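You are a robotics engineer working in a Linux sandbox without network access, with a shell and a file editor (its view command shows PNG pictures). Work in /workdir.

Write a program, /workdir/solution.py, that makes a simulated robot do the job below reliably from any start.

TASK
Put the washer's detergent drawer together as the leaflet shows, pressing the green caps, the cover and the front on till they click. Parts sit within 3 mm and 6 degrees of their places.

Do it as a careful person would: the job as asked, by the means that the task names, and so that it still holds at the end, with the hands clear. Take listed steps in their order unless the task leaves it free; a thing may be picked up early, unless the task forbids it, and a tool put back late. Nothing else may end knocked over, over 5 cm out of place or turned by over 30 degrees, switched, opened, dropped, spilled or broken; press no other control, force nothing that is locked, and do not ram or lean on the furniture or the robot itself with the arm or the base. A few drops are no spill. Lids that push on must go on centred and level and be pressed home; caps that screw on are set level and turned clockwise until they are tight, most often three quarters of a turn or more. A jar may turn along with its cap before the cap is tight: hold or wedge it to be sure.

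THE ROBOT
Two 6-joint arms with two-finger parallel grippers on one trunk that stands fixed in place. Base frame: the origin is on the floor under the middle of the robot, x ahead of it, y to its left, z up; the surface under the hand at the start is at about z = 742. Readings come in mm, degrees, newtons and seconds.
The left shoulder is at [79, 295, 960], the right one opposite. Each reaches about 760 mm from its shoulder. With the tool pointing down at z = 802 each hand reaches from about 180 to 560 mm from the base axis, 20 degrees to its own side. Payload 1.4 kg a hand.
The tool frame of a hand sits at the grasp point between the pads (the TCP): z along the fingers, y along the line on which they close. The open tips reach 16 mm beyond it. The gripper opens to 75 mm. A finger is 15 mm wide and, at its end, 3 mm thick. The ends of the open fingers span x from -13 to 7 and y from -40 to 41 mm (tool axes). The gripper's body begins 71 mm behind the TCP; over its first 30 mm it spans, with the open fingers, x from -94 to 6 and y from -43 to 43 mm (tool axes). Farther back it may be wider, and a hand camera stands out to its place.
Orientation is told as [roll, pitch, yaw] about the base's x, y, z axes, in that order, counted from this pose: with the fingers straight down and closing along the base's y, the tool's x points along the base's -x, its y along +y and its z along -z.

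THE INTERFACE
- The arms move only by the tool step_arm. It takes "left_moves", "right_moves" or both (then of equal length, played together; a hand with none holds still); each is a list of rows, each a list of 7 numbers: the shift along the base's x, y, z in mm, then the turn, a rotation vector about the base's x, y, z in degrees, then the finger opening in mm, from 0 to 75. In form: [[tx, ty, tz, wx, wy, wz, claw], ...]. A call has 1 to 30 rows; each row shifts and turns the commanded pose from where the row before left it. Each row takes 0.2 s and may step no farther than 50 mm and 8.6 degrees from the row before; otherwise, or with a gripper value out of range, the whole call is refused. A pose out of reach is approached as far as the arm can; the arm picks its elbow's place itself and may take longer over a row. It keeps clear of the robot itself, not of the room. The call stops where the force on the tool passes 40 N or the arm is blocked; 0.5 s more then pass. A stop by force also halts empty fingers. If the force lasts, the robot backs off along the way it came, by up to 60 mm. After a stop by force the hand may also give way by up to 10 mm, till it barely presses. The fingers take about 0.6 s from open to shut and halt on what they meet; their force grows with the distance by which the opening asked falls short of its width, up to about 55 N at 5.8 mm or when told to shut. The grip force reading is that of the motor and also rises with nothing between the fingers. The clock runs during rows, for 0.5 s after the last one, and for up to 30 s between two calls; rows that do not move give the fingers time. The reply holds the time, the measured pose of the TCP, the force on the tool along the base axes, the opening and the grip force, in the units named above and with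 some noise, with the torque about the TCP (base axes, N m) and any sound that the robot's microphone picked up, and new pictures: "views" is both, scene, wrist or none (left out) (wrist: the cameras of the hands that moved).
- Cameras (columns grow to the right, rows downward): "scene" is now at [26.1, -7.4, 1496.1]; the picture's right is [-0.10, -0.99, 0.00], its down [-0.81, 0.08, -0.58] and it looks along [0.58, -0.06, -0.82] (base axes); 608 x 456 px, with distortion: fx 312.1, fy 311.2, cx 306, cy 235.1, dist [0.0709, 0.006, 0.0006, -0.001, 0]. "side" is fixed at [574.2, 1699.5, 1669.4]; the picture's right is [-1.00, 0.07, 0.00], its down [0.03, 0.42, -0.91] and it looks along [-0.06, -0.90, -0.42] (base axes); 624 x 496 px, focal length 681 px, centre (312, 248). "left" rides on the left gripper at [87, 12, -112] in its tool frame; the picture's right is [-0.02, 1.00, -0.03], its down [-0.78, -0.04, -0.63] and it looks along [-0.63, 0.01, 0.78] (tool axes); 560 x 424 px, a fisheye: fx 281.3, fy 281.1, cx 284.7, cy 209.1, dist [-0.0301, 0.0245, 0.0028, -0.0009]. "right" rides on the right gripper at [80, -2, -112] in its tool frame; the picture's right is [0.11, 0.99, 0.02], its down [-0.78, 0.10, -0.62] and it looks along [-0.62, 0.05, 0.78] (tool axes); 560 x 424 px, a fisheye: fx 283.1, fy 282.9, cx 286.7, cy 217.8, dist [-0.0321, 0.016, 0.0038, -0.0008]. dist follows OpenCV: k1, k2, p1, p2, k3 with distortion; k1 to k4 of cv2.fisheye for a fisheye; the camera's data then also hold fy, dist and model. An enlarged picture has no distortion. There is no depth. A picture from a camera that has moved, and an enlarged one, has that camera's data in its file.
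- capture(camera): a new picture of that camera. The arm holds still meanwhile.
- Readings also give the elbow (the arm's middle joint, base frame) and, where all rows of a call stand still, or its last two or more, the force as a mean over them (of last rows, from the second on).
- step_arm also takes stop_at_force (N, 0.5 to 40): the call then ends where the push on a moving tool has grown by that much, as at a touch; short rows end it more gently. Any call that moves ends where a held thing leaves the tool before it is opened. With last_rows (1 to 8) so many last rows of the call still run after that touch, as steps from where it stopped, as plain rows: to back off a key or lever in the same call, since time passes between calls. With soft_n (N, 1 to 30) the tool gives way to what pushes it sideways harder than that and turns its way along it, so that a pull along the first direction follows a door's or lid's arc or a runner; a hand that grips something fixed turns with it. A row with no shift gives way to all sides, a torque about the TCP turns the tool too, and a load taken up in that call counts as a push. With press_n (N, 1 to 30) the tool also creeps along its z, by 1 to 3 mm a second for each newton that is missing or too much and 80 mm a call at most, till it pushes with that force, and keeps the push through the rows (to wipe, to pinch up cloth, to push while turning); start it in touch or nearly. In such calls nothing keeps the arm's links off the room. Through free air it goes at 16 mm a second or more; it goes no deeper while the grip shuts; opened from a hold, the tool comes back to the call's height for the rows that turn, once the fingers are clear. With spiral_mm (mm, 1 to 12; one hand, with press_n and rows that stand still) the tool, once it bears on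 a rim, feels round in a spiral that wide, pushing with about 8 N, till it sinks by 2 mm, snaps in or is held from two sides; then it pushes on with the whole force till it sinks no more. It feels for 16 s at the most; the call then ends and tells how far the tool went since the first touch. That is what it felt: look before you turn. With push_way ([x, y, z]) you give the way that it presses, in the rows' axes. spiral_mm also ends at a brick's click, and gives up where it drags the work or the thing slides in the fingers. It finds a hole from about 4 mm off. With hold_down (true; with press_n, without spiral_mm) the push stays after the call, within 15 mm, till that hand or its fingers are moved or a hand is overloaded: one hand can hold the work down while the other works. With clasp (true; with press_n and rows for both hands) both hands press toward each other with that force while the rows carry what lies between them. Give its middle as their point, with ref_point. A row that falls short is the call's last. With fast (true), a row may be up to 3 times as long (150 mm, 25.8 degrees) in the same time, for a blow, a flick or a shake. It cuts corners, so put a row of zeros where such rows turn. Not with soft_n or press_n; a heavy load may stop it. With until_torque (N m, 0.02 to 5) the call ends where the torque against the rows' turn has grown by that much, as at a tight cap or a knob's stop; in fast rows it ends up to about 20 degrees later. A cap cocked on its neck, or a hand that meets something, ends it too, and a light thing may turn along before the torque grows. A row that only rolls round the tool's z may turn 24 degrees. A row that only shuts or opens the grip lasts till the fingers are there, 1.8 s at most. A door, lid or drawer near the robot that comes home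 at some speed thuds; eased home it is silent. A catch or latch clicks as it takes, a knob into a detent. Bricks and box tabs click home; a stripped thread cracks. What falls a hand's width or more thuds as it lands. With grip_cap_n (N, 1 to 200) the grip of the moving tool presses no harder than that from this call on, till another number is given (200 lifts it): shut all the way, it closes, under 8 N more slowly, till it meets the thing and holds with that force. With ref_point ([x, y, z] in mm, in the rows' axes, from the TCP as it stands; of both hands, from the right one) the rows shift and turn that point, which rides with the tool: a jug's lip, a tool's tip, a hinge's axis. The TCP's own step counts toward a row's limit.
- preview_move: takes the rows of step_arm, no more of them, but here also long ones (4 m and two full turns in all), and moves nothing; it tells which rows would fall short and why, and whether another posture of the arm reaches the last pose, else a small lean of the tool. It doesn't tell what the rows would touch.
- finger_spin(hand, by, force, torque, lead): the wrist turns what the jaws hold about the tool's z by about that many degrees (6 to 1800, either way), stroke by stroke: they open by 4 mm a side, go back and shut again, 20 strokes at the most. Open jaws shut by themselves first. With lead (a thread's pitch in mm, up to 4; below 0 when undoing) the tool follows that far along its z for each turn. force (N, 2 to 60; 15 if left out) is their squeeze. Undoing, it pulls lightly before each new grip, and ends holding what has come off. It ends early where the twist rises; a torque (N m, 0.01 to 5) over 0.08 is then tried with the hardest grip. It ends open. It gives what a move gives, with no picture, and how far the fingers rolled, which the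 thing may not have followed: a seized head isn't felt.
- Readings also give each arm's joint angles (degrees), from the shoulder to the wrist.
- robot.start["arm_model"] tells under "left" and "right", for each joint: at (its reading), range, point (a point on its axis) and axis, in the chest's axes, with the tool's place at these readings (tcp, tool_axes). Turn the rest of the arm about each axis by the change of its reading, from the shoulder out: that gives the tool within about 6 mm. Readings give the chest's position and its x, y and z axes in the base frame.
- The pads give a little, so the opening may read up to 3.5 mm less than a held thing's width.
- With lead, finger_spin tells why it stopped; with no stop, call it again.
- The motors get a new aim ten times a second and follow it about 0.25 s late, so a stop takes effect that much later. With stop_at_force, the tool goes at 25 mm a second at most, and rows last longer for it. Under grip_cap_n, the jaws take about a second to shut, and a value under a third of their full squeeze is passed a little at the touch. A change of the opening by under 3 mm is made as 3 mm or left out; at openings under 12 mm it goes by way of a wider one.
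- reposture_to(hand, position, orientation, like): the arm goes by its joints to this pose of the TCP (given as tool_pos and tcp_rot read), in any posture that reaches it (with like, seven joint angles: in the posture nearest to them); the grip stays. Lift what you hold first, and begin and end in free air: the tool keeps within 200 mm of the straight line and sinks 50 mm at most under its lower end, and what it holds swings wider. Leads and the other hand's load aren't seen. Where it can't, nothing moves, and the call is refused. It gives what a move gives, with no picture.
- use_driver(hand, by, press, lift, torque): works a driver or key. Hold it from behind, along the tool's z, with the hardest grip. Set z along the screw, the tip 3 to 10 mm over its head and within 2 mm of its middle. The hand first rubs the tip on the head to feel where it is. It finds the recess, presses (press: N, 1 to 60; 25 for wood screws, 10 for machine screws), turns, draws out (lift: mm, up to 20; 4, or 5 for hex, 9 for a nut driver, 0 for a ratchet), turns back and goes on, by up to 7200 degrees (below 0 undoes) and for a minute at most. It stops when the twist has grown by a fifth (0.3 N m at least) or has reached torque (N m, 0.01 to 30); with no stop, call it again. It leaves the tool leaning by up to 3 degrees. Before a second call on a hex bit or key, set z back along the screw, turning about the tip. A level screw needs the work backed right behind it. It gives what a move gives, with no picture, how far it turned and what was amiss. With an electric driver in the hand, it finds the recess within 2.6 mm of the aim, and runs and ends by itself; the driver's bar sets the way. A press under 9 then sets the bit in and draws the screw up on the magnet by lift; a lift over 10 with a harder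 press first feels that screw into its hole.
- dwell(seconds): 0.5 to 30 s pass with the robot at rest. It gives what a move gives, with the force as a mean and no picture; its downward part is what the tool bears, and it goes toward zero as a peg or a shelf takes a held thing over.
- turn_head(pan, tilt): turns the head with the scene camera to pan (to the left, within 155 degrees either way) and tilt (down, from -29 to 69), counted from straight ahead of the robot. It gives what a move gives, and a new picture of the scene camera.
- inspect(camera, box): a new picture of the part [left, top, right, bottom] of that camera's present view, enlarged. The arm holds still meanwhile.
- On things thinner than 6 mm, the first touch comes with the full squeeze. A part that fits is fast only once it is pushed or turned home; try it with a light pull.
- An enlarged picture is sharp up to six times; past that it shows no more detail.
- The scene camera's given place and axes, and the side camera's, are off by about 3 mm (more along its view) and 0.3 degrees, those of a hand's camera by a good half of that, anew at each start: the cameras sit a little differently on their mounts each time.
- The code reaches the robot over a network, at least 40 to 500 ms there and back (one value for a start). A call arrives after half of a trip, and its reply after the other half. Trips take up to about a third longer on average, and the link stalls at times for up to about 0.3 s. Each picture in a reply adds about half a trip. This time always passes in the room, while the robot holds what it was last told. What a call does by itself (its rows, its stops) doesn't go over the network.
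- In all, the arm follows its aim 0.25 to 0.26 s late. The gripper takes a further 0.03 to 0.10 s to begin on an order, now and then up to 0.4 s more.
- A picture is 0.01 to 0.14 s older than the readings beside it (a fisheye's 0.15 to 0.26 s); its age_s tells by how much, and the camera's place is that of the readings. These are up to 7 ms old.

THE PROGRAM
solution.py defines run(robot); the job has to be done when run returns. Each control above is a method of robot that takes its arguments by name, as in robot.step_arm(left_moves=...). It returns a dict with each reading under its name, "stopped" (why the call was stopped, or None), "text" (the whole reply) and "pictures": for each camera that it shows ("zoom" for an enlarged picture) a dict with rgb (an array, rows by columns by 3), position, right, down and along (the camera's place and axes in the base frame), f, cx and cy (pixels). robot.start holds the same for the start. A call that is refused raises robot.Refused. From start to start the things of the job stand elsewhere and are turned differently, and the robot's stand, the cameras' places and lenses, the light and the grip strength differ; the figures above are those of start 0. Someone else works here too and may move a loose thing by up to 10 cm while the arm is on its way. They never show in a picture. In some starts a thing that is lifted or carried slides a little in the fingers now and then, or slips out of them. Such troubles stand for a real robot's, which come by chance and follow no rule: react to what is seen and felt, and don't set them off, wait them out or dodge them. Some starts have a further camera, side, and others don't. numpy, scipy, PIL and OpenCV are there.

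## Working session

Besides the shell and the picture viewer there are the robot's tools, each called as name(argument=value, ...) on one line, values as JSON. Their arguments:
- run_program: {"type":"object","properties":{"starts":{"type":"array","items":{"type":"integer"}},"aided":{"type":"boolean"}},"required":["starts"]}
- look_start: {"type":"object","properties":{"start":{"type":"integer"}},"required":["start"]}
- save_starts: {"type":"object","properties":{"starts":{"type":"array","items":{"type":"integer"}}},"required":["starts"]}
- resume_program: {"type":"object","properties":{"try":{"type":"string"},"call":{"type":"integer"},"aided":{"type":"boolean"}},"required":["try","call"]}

Start 0 reads:
t: 0.0
left_tool_pos: [330.4, 218.2, 966.2]
left_tcp_rot: [0.1, -0.1, 0.1]
left_wrist_force: [0.3, -0.2, 0.8]
left_moment: [0.0, 0.02, -0.03]
left_opening: 75.0
left_finger_force: 0.0
left_joint angles: [14.6, 11.5, 0.0, 95.0, 73.4, 90.1, 14.7]
left_elbow: [130.1, 282.0, 1219.0]
right_tool_pos: [310.5, -123.1, 966.0]
right_tcp_rot: [-0.2, 0.0, 0.1]
right_wrist_force: [-0.6, -0.3, -0.6]
right_moment: [0.0, 0.03, -0.01]
right_opening: 75.0
right_finger_force: 0.0
right_joint angles: [31.1, 15.8, 0.0, 89.7, 74.6, 90.2, 31.0]
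right_elbow: [137.9, -253.1, 1214.0]
chest position: [0.2, 0.0, 960.0]
chest axes: [[1.0, -0.0001, 0.0], [0.0001, 1.0, 0.0], [0.0, 0.0, 1.0]]
head pan, tilt: [-5.9, 54.6]
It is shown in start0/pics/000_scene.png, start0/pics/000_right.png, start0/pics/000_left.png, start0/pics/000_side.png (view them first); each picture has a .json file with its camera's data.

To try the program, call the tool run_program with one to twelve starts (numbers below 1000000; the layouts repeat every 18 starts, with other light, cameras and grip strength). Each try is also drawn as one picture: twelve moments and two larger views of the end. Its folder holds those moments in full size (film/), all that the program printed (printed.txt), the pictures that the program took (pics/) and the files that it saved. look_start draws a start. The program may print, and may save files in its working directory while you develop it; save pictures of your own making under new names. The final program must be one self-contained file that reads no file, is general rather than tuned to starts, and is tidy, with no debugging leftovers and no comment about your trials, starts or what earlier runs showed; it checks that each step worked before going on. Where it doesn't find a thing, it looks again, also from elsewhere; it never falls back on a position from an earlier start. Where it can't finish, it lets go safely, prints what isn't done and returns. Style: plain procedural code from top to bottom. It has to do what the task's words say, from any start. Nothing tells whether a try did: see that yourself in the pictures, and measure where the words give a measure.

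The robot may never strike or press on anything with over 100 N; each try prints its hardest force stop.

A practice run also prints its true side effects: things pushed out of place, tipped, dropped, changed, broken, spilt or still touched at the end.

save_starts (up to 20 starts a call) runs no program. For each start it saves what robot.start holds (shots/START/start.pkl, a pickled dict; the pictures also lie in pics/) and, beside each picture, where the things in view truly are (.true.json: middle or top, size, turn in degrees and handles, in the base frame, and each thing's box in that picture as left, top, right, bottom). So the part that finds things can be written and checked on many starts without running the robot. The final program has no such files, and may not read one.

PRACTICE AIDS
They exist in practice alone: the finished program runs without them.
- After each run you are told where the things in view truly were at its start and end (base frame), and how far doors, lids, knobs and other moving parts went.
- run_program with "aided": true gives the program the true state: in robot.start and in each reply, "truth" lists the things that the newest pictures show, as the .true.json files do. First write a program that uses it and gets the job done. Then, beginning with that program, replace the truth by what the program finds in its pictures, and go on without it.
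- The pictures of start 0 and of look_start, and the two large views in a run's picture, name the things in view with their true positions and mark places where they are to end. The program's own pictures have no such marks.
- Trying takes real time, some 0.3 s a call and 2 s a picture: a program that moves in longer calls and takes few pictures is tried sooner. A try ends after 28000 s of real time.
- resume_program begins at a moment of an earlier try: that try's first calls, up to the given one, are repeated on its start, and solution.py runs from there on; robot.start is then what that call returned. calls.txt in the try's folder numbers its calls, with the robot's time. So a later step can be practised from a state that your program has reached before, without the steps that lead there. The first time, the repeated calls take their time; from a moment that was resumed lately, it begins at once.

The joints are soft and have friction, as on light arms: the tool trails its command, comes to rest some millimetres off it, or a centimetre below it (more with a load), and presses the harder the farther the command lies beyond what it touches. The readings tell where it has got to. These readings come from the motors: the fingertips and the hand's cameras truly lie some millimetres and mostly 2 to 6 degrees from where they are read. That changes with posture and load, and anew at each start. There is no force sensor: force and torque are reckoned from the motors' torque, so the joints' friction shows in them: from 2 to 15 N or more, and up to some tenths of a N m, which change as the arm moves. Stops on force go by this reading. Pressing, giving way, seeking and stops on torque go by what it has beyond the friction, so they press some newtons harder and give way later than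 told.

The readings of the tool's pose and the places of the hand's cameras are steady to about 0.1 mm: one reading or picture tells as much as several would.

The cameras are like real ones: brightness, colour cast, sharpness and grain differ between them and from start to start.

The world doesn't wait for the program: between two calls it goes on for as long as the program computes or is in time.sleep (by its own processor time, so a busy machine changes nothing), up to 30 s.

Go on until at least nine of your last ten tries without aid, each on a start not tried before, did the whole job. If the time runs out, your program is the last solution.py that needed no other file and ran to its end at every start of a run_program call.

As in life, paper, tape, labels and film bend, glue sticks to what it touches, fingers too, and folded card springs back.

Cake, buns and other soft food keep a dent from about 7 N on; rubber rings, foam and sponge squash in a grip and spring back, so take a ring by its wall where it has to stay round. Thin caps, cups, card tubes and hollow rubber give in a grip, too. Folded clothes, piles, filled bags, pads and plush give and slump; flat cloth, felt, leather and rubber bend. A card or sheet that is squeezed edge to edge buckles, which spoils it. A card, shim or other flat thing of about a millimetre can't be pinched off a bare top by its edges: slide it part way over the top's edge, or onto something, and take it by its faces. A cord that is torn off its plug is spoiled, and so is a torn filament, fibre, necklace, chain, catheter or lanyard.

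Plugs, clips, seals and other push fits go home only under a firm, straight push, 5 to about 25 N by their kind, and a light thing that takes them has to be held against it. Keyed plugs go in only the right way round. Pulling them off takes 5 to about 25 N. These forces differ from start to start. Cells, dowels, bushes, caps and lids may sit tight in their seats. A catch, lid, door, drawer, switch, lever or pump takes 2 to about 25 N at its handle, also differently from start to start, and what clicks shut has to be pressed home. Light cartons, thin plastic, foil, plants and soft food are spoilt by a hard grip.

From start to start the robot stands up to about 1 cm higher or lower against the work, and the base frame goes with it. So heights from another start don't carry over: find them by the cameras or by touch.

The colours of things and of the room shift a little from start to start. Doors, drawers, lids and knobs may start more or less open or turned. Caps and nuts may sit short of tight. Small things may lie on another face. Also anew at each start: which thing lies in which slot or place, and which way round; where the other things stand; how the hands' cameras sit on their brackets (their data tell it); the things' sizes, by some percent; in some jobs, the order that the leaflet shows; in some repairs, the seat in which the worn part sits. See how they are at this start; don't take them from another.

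```bash
cd /workdir && ls -laR . | head -50 && for f in start0/pics/*.json; do echo $f; cat $f; echo; done; nproc; free -g; python3 -V
```

```text
.:
total 16
drwxr-xr-x  4 agent agent 4096 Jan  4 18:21 .
drwxr-xr-x 22 root  root  4096 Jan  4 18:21 ..
drwxr-xr-x  2 agent agent 4096 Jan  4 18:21 pics
drwxr-xr-x  3 agent agent 4096 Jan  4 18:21 start0

./pics:
total 8
drwxr-xr-x 2 agent agent 4096 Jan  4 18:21 .
drwxr-xr-x 4 agent agent 4096 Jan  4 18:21 ..

./start0:
total 12
drwxr-xr-x 3 agent agent 4096 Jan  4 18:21 .
drwxr-xr-x 4 agent agent 4096 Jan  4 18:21 ..
drwxr-xr-x 2 agent agent 4096 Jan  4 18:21 pics

./start0/pics:
total 1612
drwxr-xr-x 2 agent agent   4096 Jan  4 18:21 .
drwxr-xr-x 3 agent agent   4096 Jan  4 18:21 ..
-rw-r--r-- 1 agent agent    270 Jan  1  1970 000_left.json
-rw-r--r-- 1 agent agent 373962 Jan  1  1970 000_left.png
-rw-r--r-- 1 agent agent    273 Jan  1  1970 000_right.json
-rw-r--r-- 1 agent agent 328869 Jan  1  1970 000_right.png
-rw-r--r-- 1 agent agent    270 Jan  1  1970 000_scene.json
-rw-r--r-- 1 agent agent 403898 Jan  1  1970 000_scene.png
-rw-r--r-- 1 agent agent    195 Jan  1  1970 000_side.json
-rw-r--r-- 1 agent agent 508778 Jan  1  1970 000_side.png
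start0/pics/000_left.json
{"position": [244.2, 231.5, 1078.8], "right": [0.022, 0.9993, 0.028], "down": [0.7773, -0.0347, 0.6282], "along": [0.6288, 0.008, -0.7776], "f": 281.3, "cx": 284.7, "cy": 209.1, "fy": 281.1, "dist": [-0.0301, 0.0245, 0.0028, -0.0009], "model": "fisheye", "age_s": 0.163}
start0/pics/000_right.json
{"position": [230.4, -124.5, 1077.3], "right": [-0.1094, 0.9936, -0.0278], "down": [0.7788, 0.1031, 0.6187], "along": [0.6176, 0.046, -0.7852], "f": 283.1, "cx": 286.7, "cy": 217.8, "fy": 282.9, "dist": [-0.0321, 0.016, 0.0038, -0.0008], "model": "fisheye", "age_s": 0.182}
start0/pics/000_scene.json
{"position": [26.1, -7.4, 1496.1], "right": [-0.1021, -0.9948, 0.0], "down": [-0.8112, 0.0833, -0.5787], "along": [0.5757, -0.0591, -0.8155], "f": 312.1, "cx": 306.0, "cy": 235.1, "fy": 311.2, "dist": [0.0709, 0.006, 0.0006, -0.001, 0], "model": "radial", "age_s": 0.12}
start0/pics/000_side.json
{"position": [574.2, 1699.5, 1669.4], "right": [-0.9975, 0.07, 0.0], "down": [0.0295, 0.4206, -0.9068], "along": [-0.0635, -0.9045, -0.4216], "f": 681.4, "cx": 312.0, "cy": 248.0, "age_s": 0.123}
2
               total        used        free      shared  buff/cache   available
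Mem:               3           0           3           0           0           3
Swap:              0           0           0
Python 3.13.15
```

View /workdir/start0/pics/000_scene.png

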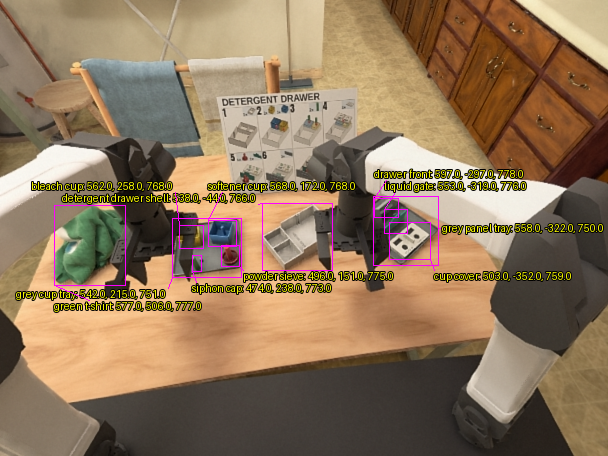

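View /workdir/start0/pics/000_right.png

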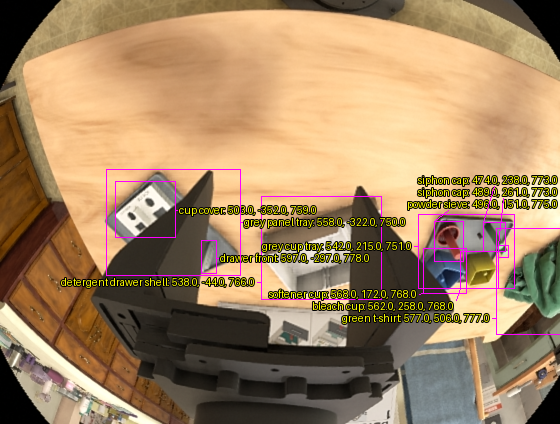

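View /workdir/start0/pics/000_left.png

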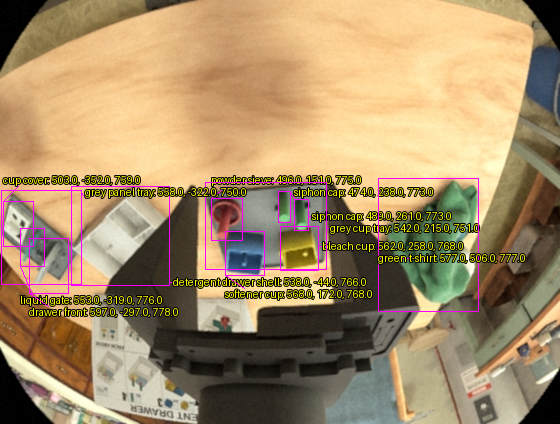

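View /workdir/start0/pics/000_side.png

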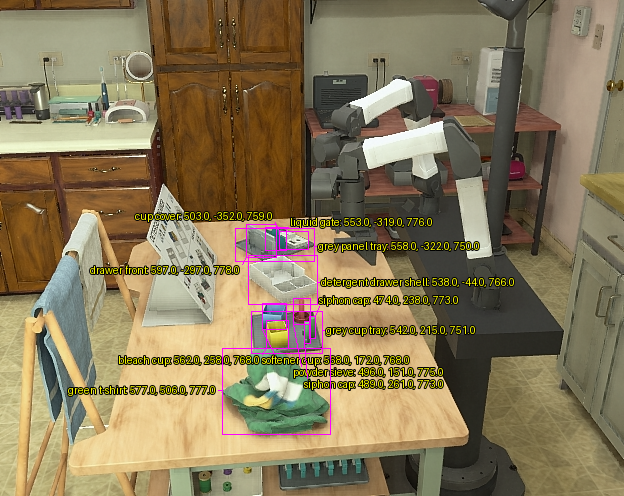

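save_starts(starts=[0,1,2,3,4,5,6,7,8,9,10,11,12,13,14,15,16,17])

```text
shots/0: start.pkl, pics/000_scene.true.json, pics/000_right.true.json, pics/000_left.true.json, pics/000_side.true.json
shots/1: start.pkl, pics/000_scene.true.json, pics/000_right.true.json, pics/000_left.true.json, pics/000_side.true.json
shots/2: start.pkl, pics/000_scene.true.json, pics/000_right.true.json, pics/000_left.true.json, pics/000_side.true.json
shots/3: start.pkl, pics/000_scene.true.json, pics/000_right.true.json, pics/000_left.true.json, pics/000_side.true.json
shots/4: start.pkl, pics/000_scene.true.json, pics/000_right.true.json, pics/000_left.true.json, pics/000_side.true.json
shots/5: start.pkl, pics/000_scene.true.json, pics/000_right.true.json, pics/000_left.true.json
shots/6: start.pkl, pics/000_scene.true.json, pics/000_right.true.json, pics/000_left.true.json, pics/000_side.true.json
shots/7: start.pkl, pics/000_scene.true.json, pics/000_right.true.json, pics/000_left.true.json, pics/000_side.true.json
shots/8: start.pkl, pics/000_scene.true.json, pics/000_right.true.json, pics/000_left.true.json
shots/9: start.pkl, pics/000_scene.true.json, pics/000_right.true.json, pics/000_left.true.json, pics/000_side.true.json
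shots/10: start.pkl, pics/000_scene.true.json, pics/000_right.true.json, pics/000_left.true.json, pics/000_side.true.json
shots/11: start.pkl, pics/000_scene.true.json, pics/000_right.true.json, pics/000_left.true.json, pics/000_side.true.json
shots/12: start.pkl, pics/000_scene.true.json, pics/000_right.true.json, pics/000_left.true.json, pics/000_side.true.json
shots/13: start.pkl, pics/000_scene.true.json, pics/000_right.true.json, pics/000_left.true.json, pics/000_side.true.json
shots/14: start.pkl, pics/000_scene.true.json, pics/000_right.true.json, pics/000_left.true.json, pics/000_side.true.json
shots/15: start.pkl, pics/000_scene.true.json, pics/000_right.true.json, pics/000_left.true.json
shots/16: start.pkl, pics/000_scene.true.json, pics/000_right.true.json, pics/000_left.true.json, pics/000_side.true.json
shots/17: start.pkl, pics/000_scene.true.json, pics/000_right.true.json, pics/000_left.true.json, pics/000_side.true.json
```

look_start(start=1)

```text
t: 0.0
left_tool_pos: [231.7, 498.5, 968.3]
left_tcp_rot: [0.9, 0.0, 0.3]
left_wrist_force: [0.4, 1.5, -0.5]
left_moment: [0.02, 0.01, -0.01]
left_opening: 75.0
left_finger_force: 0.1
left_joint angles: [-42.3, 4.1, 0.0, 103.0, 72.3, 90.7, -42.0]
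left_elbow: [89.0, 325.9, 1223.0]
right_tool_pos: [286.4, -423.5, 963.3]
right_tcp_rot: [-0.8, 0.3, -0.1]
right_wrist_force: [-0.1, -0.2, -0.4]
right_moment: [-0.02, 0.0, 0.0]
right_opening: 75.0
right_finger_force: 0.0
right_joint angles: [-24.1, 5.6, 0.0, 102.6, 71.8, 90.9, -24.0]
right_elbow: [102.0, -319.0, 1223.0]
chest position: [-0.1, -0.0, 960.1]
chest axes: [[1.0, 0.0, 0.0], [0.0, 1.0, 0.0], [0.0, 0.0, 1.0]]
head pan, tilt: [14.4, 47.8]
pictures: runs/002_start1/pics/000_scene.png, runs/002_start1/pics/000_right.png, runs/002_start1/pics/000_left.png, runs/002_start1/pics/000_side.png
```

```bash
cd /workdir && cat shots/0/pics/000_scene.true.json; echo; cat shots/0/pics/000_left.true.json; echo; python3 -c "
import pickle
d=pickle.load(open('shots/0/start.pkl','rb'))
for k,v in d.items():
    if k=='pictures':
        for c,p in v.items(): print(c,{a:(b if a!='rgb' else b.shape) for a,b in p.items()})
    else: print(repr(k),repr(v))
"; pip list 2>/dev/null; which gcc g++ cc
```

```text
{"time_s": 0.0, "things": [{"name": "detergent drawer shell", "centre": [538.0, -44.0, 766.0], "size": [126.0, 179.0, 49.0], "yaw": 30.0, "tilt": 0, "foot_top_z": [742.0, 791.0], "box": [262, 203, 332, 270]}, {"name": "softener cup", "centre": [568.0, 172.0, 768.0], "size": [56.0, 53.0, 45.0], "yaw": -103.0, "tilt": 0, "foot_top_z": [746.0, 791.0], "box": [208, 220, 236, 246]}, {"name": "bleach cup", "centre": [562.0, 258.0, 768.0], "size": [45.0, 53.0, 45.0], "yaw": 11.0, "tilt": 0, "foot_top_z": [746.0, 791.0], "box": [179, 225, 203, 248]}, {"name": "liquid gate", "centre": [553.0, -319.0, 776.0], "size": [105.0, 3.0, 61.0], "yaw": 126.0, "tilt": 0, "foot_top_z": [746.0, 807.0], "box": [384, 209, 407, 233]}, {"name": "powder sieve", "centre": [496.0, 151.0, 775.0], "size": [45.0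, 45.0, 59.0], "yaw": 165.0, "tilt": 0, "foot_top_z": [746.0, 805.0], "box": [221, 245, 239, 266]}, {"name": "siphon cap", "centre": [489.0, 261.0, 773.0], "size": [15.0, 15.0, 55.0], "yaw": -180.0, "tilt": 0, "foot_top_z": [746.0, 800.0]}, {"name": "siphon cap", "centre": [474.0, 238.0, 773.0], "size": [15.0, 15.0, 55.0], "yaw": 101.0, "tilt": 0, "foot_top_z": [746.0, 800.0], "box": [192, 255, 201, 271]}, {"name": "cup cover", "centre": [503.0, -352.0, 759.0], "size": [112.0, 60.0, 27.0], "yaw": 126.0, "tilt": 0, "foot_top_z": [746.0, 772.0], "box": [389, 222, 430, 259]}, {"name": "drawer front", "centre": [597.0, -297.0, 778.0], "size": [140.0, 23.0, 65.0], "yaw": -54.0, "tilt": 0, "foot_top_z": [746.0, 811.0], "box": [374, 198, 398, 217]}, {"name": "grey cup tray", "centre": [542.0, 215.0, 751.0], "size": [177.0, 167.0, 18.0], "yaw": -87.0, "tilt": 0, "foot_top_z": [742.0, 760.0], "box": [172, 218, 241, 277]}, {"name": "grey panel tray", "centre": [558.0, -322.0, 750.0], "size": [177.0, 197.0, 16.0], "yaw": -53.0, "tilt": 0, "foot_top_z": [742.0, 758.0], "box": [373, 196, 438, 265]}, {"name": "green t-shirt", "centre": [577.0, 506.0, 777.0], "corners": [[690.0, 454.0, 743.0], [613.0, 592.0, 752.0], [466.0, 570.0, 744.0], [548.0, 409.0, 748.0]], "top_z": 871.0, "own_corners": [[497.0, 507.0, 745.0], [572.0, 529.0, 743.0], [599.0, 408.0, 743.0], [514.0, 576.0, 745.0]], "lies_open": 0.17, "neck": [672.0, 458.0, 744.0], "box": [54, 205, 125, 285]}]}
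{"time_s": 0.0, "things": [{"name": "detergent drawer shell", "centre": [538.0, -44.0, 766.0], "size": [126.0, 179.0, 49.0], "yaw": 30.0, "tilt": 0, "foot_top_z": [742.0, 791.0], "box": [71, 186, 169, 285]}, {"name": "softener cup", "centre": [568.0, 172.0, 768.0], "size": [56.0, 53.0, 45.0], "yaw": -103.0, "tilt": 0, "foot_top_z": [746.0, 791.0], "box": [225, 231, 264, 275]}, {"name": "bleach cup", "centre": [562.0, 258.0, 768.0], "size": [45.0, 53.0, 45.0], "yaw": 11.0, "tilt": 0, "foot_top_z": [746.0, 791.0], "box": [280, 226, 318, 270]}, {"name": "liquid gate", "centre": [553.0, -319.0, 776.0], "size": [105.0, 3.0, 61.0], "yaw": 126.0, "tilt": 0, "foot_top_z": [746.0, 807.0], "box": [20, 228, 44, 266]}, {"name": "powder sieve", "centre": [496.0, 151.0, 775.0], "size": [45.0, 45.0, 59.0], "yaw": 165.0, "tilt": 0, "foot_top_z": [746.0, 805.0], "box": [211, 198, 242, 240]}, {"name": "siphon cap", "centre": [489.0, 261.0, 773.0], "size": [15.0, 15.0, 55.0], "yaw": -180.0, "tilt": 0, "foot_top_z": [746.0, 800.0], "box": [294, 199, 308, 230]}, {"name": "siphon cap", "centre": [474.0, 238.0, 773.0], "size": [15.0, 15.0, 55.0], "yaw": 101.0, "tilt": 0, "foot_top_z": [746.0, 800.0], "box": [278, 191, 290, 222]}, {"name": "cup cover", "centre": [503.0, -352.0, 759.0], "size": [112.0, 60.0, 27.0], "yaw": 126.0, "tilt": 0, "foot_top_z": [746.0, 772.0], "box": [3, 201, 33, 246]}, {"name": "drawer front", "centre": [597.0, -297.0, 778.0], "size": [140.0, 23.0, 65.0], "yaw": -54.0, "tilt": 0, "foot_top_z": [746.0, 811.0], "box": [29, 238, 68, 293]}, {"name": "grey cup tray", "centre": [542.0, 215.0, 751.0], "size": [177.0, 167.0, 18.0], "yaw": -87.0, "tilt": 0, "foot_top_z": [742.0, 760.0], "box": [205, 182, 326, 269]}, {"name": "grey panel tray", "centre": [558.0, -322.0, 750.0],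 "size": [177.0, 197.0, 16.0], "yaw": -53.0, "tilt": 0, "foot_top_z": [742.0, 758.0], "box": [1, 190, 81, 284]}, {"name": "green t-shirt", "centre": [577.0, 506.0, 777.0], "corners": [[690.0, 454.0, 743.0], [613.0, 592.0, 752.0], [466.0, 570.0, 744.0], [548.0, 409.0, 748.0]], "top_z": 871.0, "own_corners": [[497.0, 507.0, 745.0], [572.0, 529.0, 743.0], [599.0, 408.0, 743.0], [514.0, 576.0, 745.0]], "lies_open": 0.17, "neck": [672.0, 458.0, 744.0], "box": [378, 178, 478, 311]}]}
'stopped' None
'text' 't: 0.0\nleft_tool_pos: [330.4, 218.2, 966.2]\nleft_tcp_rot: [0.1, -0.1, 0.1]\nleft_wrist_force: [0.3, -0.2, 0.8]\nleft_moment: [0.0, 0.02, -0.03]\nleft_opening: 75.0\nleft_finger_force: 0.0\nleft_joint angles: [14.6, 11.5, 0.0, 95.0, 73.4, 90.1, 14.7]\nleft_elbow: [130.1, 282.0, 1219.0]\nright_tool_pos: [310.5, -123.1, 966.0]\nright_tcp_rot: [-0.2, 0.0, 0.1]\nright_wrist_force: [-0.6, -0.3, -0.6]\nright_moment: [0.0, 0.03, -0.01]\nright_opening: 75.0\nright_finger_force: 0.0\nright_joint angles: [31.1, 15.8, 0.0, 89.7, 74.6, 90.2, 31.0]\nright_elbow: [137.9, -253.1, 1214.0]\nchest position: [0.2, 0.0, 960.0]\nchest axes: [[1.0, -0.0001, 0.0], [0.0001, 1.0, 0.0], [0.0, 0.0, 1.0]]\nhead pan, tilt: [-5.9, 54.6]'
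't' 0.0
'left_tool_pos' [330.4, 218.2, 966.2]
'left_tcp_rot' [0.1, -0.1, 0.1]
'left_wrist_force' [0.3, -0.2, 0.8]
'left_moment' [0.0, 0.02, -0.03]
'left_opening' 75.0
'left_finger_force' 0.0
'left_joint angles' [14.6, 11.5, 0.0, 95.0, 73.4, 90.1, 14.7]
'left_elbow' [130.1, 282.0, 1219.0]
'right_tool_pos' [310.5, -123.1, 966.0]
'right_tcp_rot' [-0.2, 0.0, 0.1]
'right_wrist_force' [-0.6, -0.3, -0.6]
'right_moment' [0.0, 0.03, -0.01]
'right_opening' 75.0
'right_finger_force' 0.0
'right_joint angles' [31.1, 15.8, 0.0, 89.7, 74.6, 90.2, 31.0]
'right_elbow' [137.9, -253.1, 1214.0]
'chest position' [0.2, 0.0, 960.0]
'chest axes' [[1.0, -0.0001, 0.0], [0.0001, 1.0, 0.0], [0.0, 0.0, 1.0]]
'head pan, tilt' [-5.9, 54.6]
scene {'position': array([  26.1,   -7.4, 1496.1]), 'right': array([-0.1021, -0.9948,  0.    ]), 'down': array([-0.8112,  0.0833, -0.5787]), 'along': array([ 0.5757, -0.0591, -0.8155]), 'f': 312.1, 'cx': 306.0, 'cy': 235.1, 'fy': 311.2, 'dist': array([ 0.0709,  0.006 ,  0.0006, -0.001 ,  0.    ]), 'model': 'radial', 'age_s': 0.12, 'rgb': (456, 608, 3)}
right {'position': array([ 230.4, -124.5, 1077.3]), 'right': array([-0.1094,  0.9936, -0.0278]), 'down': array([0.7788, 0.1031, 0.6187]), 'along': array([ 0.6176,  0.046 , -0.7852]), 'f': 283.1, 'cx': 286.7, 'cy': 217.8, 'fy': 282.9, 'dist': array([-0.0321,  0.016 ,  0.0038, -0.0008]), 'model': 'fisheye', 'age_s': 0.182, 'rgb': (424, 560, 3)}
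left {'position': array([ 244.2,  231.5, 1078.8]), 'right': array([0.022 , 0.9993, 0.028 ]), 'down': array([ 0.7773, -0.0347,  0.6282]), 'along': array([ 0.6288,  0.008 , -0.7776]), 'f': 281.3, 'cx': 284.7, 'cy': 209.1, 'fy': 281.1, 'dist': array([-0.0301,  0.0245,  0.0028, -0.0009]), 'model': 'fisheye', 'age_s': 0.163, 'rgb': (424, 560, 3)}
side {'position': array([ 574.2, 1699.5, 1669.4]), 'right': array([-0.9975,  0.07  ,  0.    ]), 'down': array([ 0.0295,  0.4206, -0.9068]), 'along': array([-0.0635, -0.9045, -0.4216]), 'f': 681.4, 'cx': 312.0, 'cy': 248.0, 'age_s': 0.123, 'rgb': (496, 624, 3)}
'arm_model' {'left': {'at': [14.64, 11.51, 0.01, 95.03, 73.42, 90.15, 14.7], 'range': [[-148.0, 173.0], [-88.0, 118.0], [0.0, 0.0], [2.0, 175.0], [-88.0, 88.0], [2.0, 178.0], [-118.0, 118.0]], 'point': [[60.0, 300.0, -40.9], [79.3, 294.9, 0.0], [79.3, 294.9, 0.0], [130.3, 281.6, 258.7], [374.1, 217.9, 246.5], [412.4, 208.0, 172.5], [374.2, 218.0, 137.2]], 'axis': [[0.0, 0.0, -1.0], [0.2528, 0.9675, 0.0], [0.0, 0.0, 0.0], [0.2528, 0.9675, 0.0], [0.2528, 0.9675, 0.0], [0.9675, -0.2528, 0.0007], [-0.0014, -0.0023, 1.0]], 'slides': [False, False, False, False, False, False, False], 'tcp': [330.4, 218.3, 6.1], 'tool_axes': [[-1.0, -0.001, -0.0014], [-0.001, 1.0, 0.0023], [0.0014, 0.0023, -1.0]]}, 'right': {'at': [31.11, 15.76, 0.0, 89.75, 74.56, 90.17, 30.96], 'range': [[-148.0, 173.0], [-88.0, 118.0], [0.0, 0.0], [2.0, 175.0], [-88.0, 88.0], [2.0, 178.0], [-118.0, 118.0]], 'point': [[60.0, -300.0, -40.9], [77.1, -289.6, 0.0], [77.1, -289.6, 0.0], [138.5, -252.6, 254.1], [354.4, -122.3, 246.4], [388.1, -102.0, 172.4], [354.3, -122.5, 137.1]], 'axis': [[0.0, 0.0, 1.0], [-0.5166, 0.8562, 0.0], [0.0, 0.0, 0.0], [-0.5166, 0.8562, 0.0], [-0.5166, 0.8562, 0.0], [-0.8562, -0.5166, 0.0011],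 [0.0006, -0.003, -1.0]], 'slides': [False, False, False, False, False, False, False], 'tcp': [310.4, -123.0, 6.1], 'tool_axes': [[-1.0, -0.0026, -0.0005], [-0.0026, 1.0, -0.003], [0.0006, -0.003, -1.0]]}}which: no gcc in (/usr/local/sbin:/usr/local/bin:/usr/sbin:/usr/bin:/sbin:/bin)
which: no g++ in (/usr/local/sbin:/usr/local/bin:/usr/sbin:/usr/bin:/sbin:/bin)
which: no cc in (/usr/local/sbin:/usr/local/bin:/usr/sbin:/usr/bin:/sbin:/bin)
```

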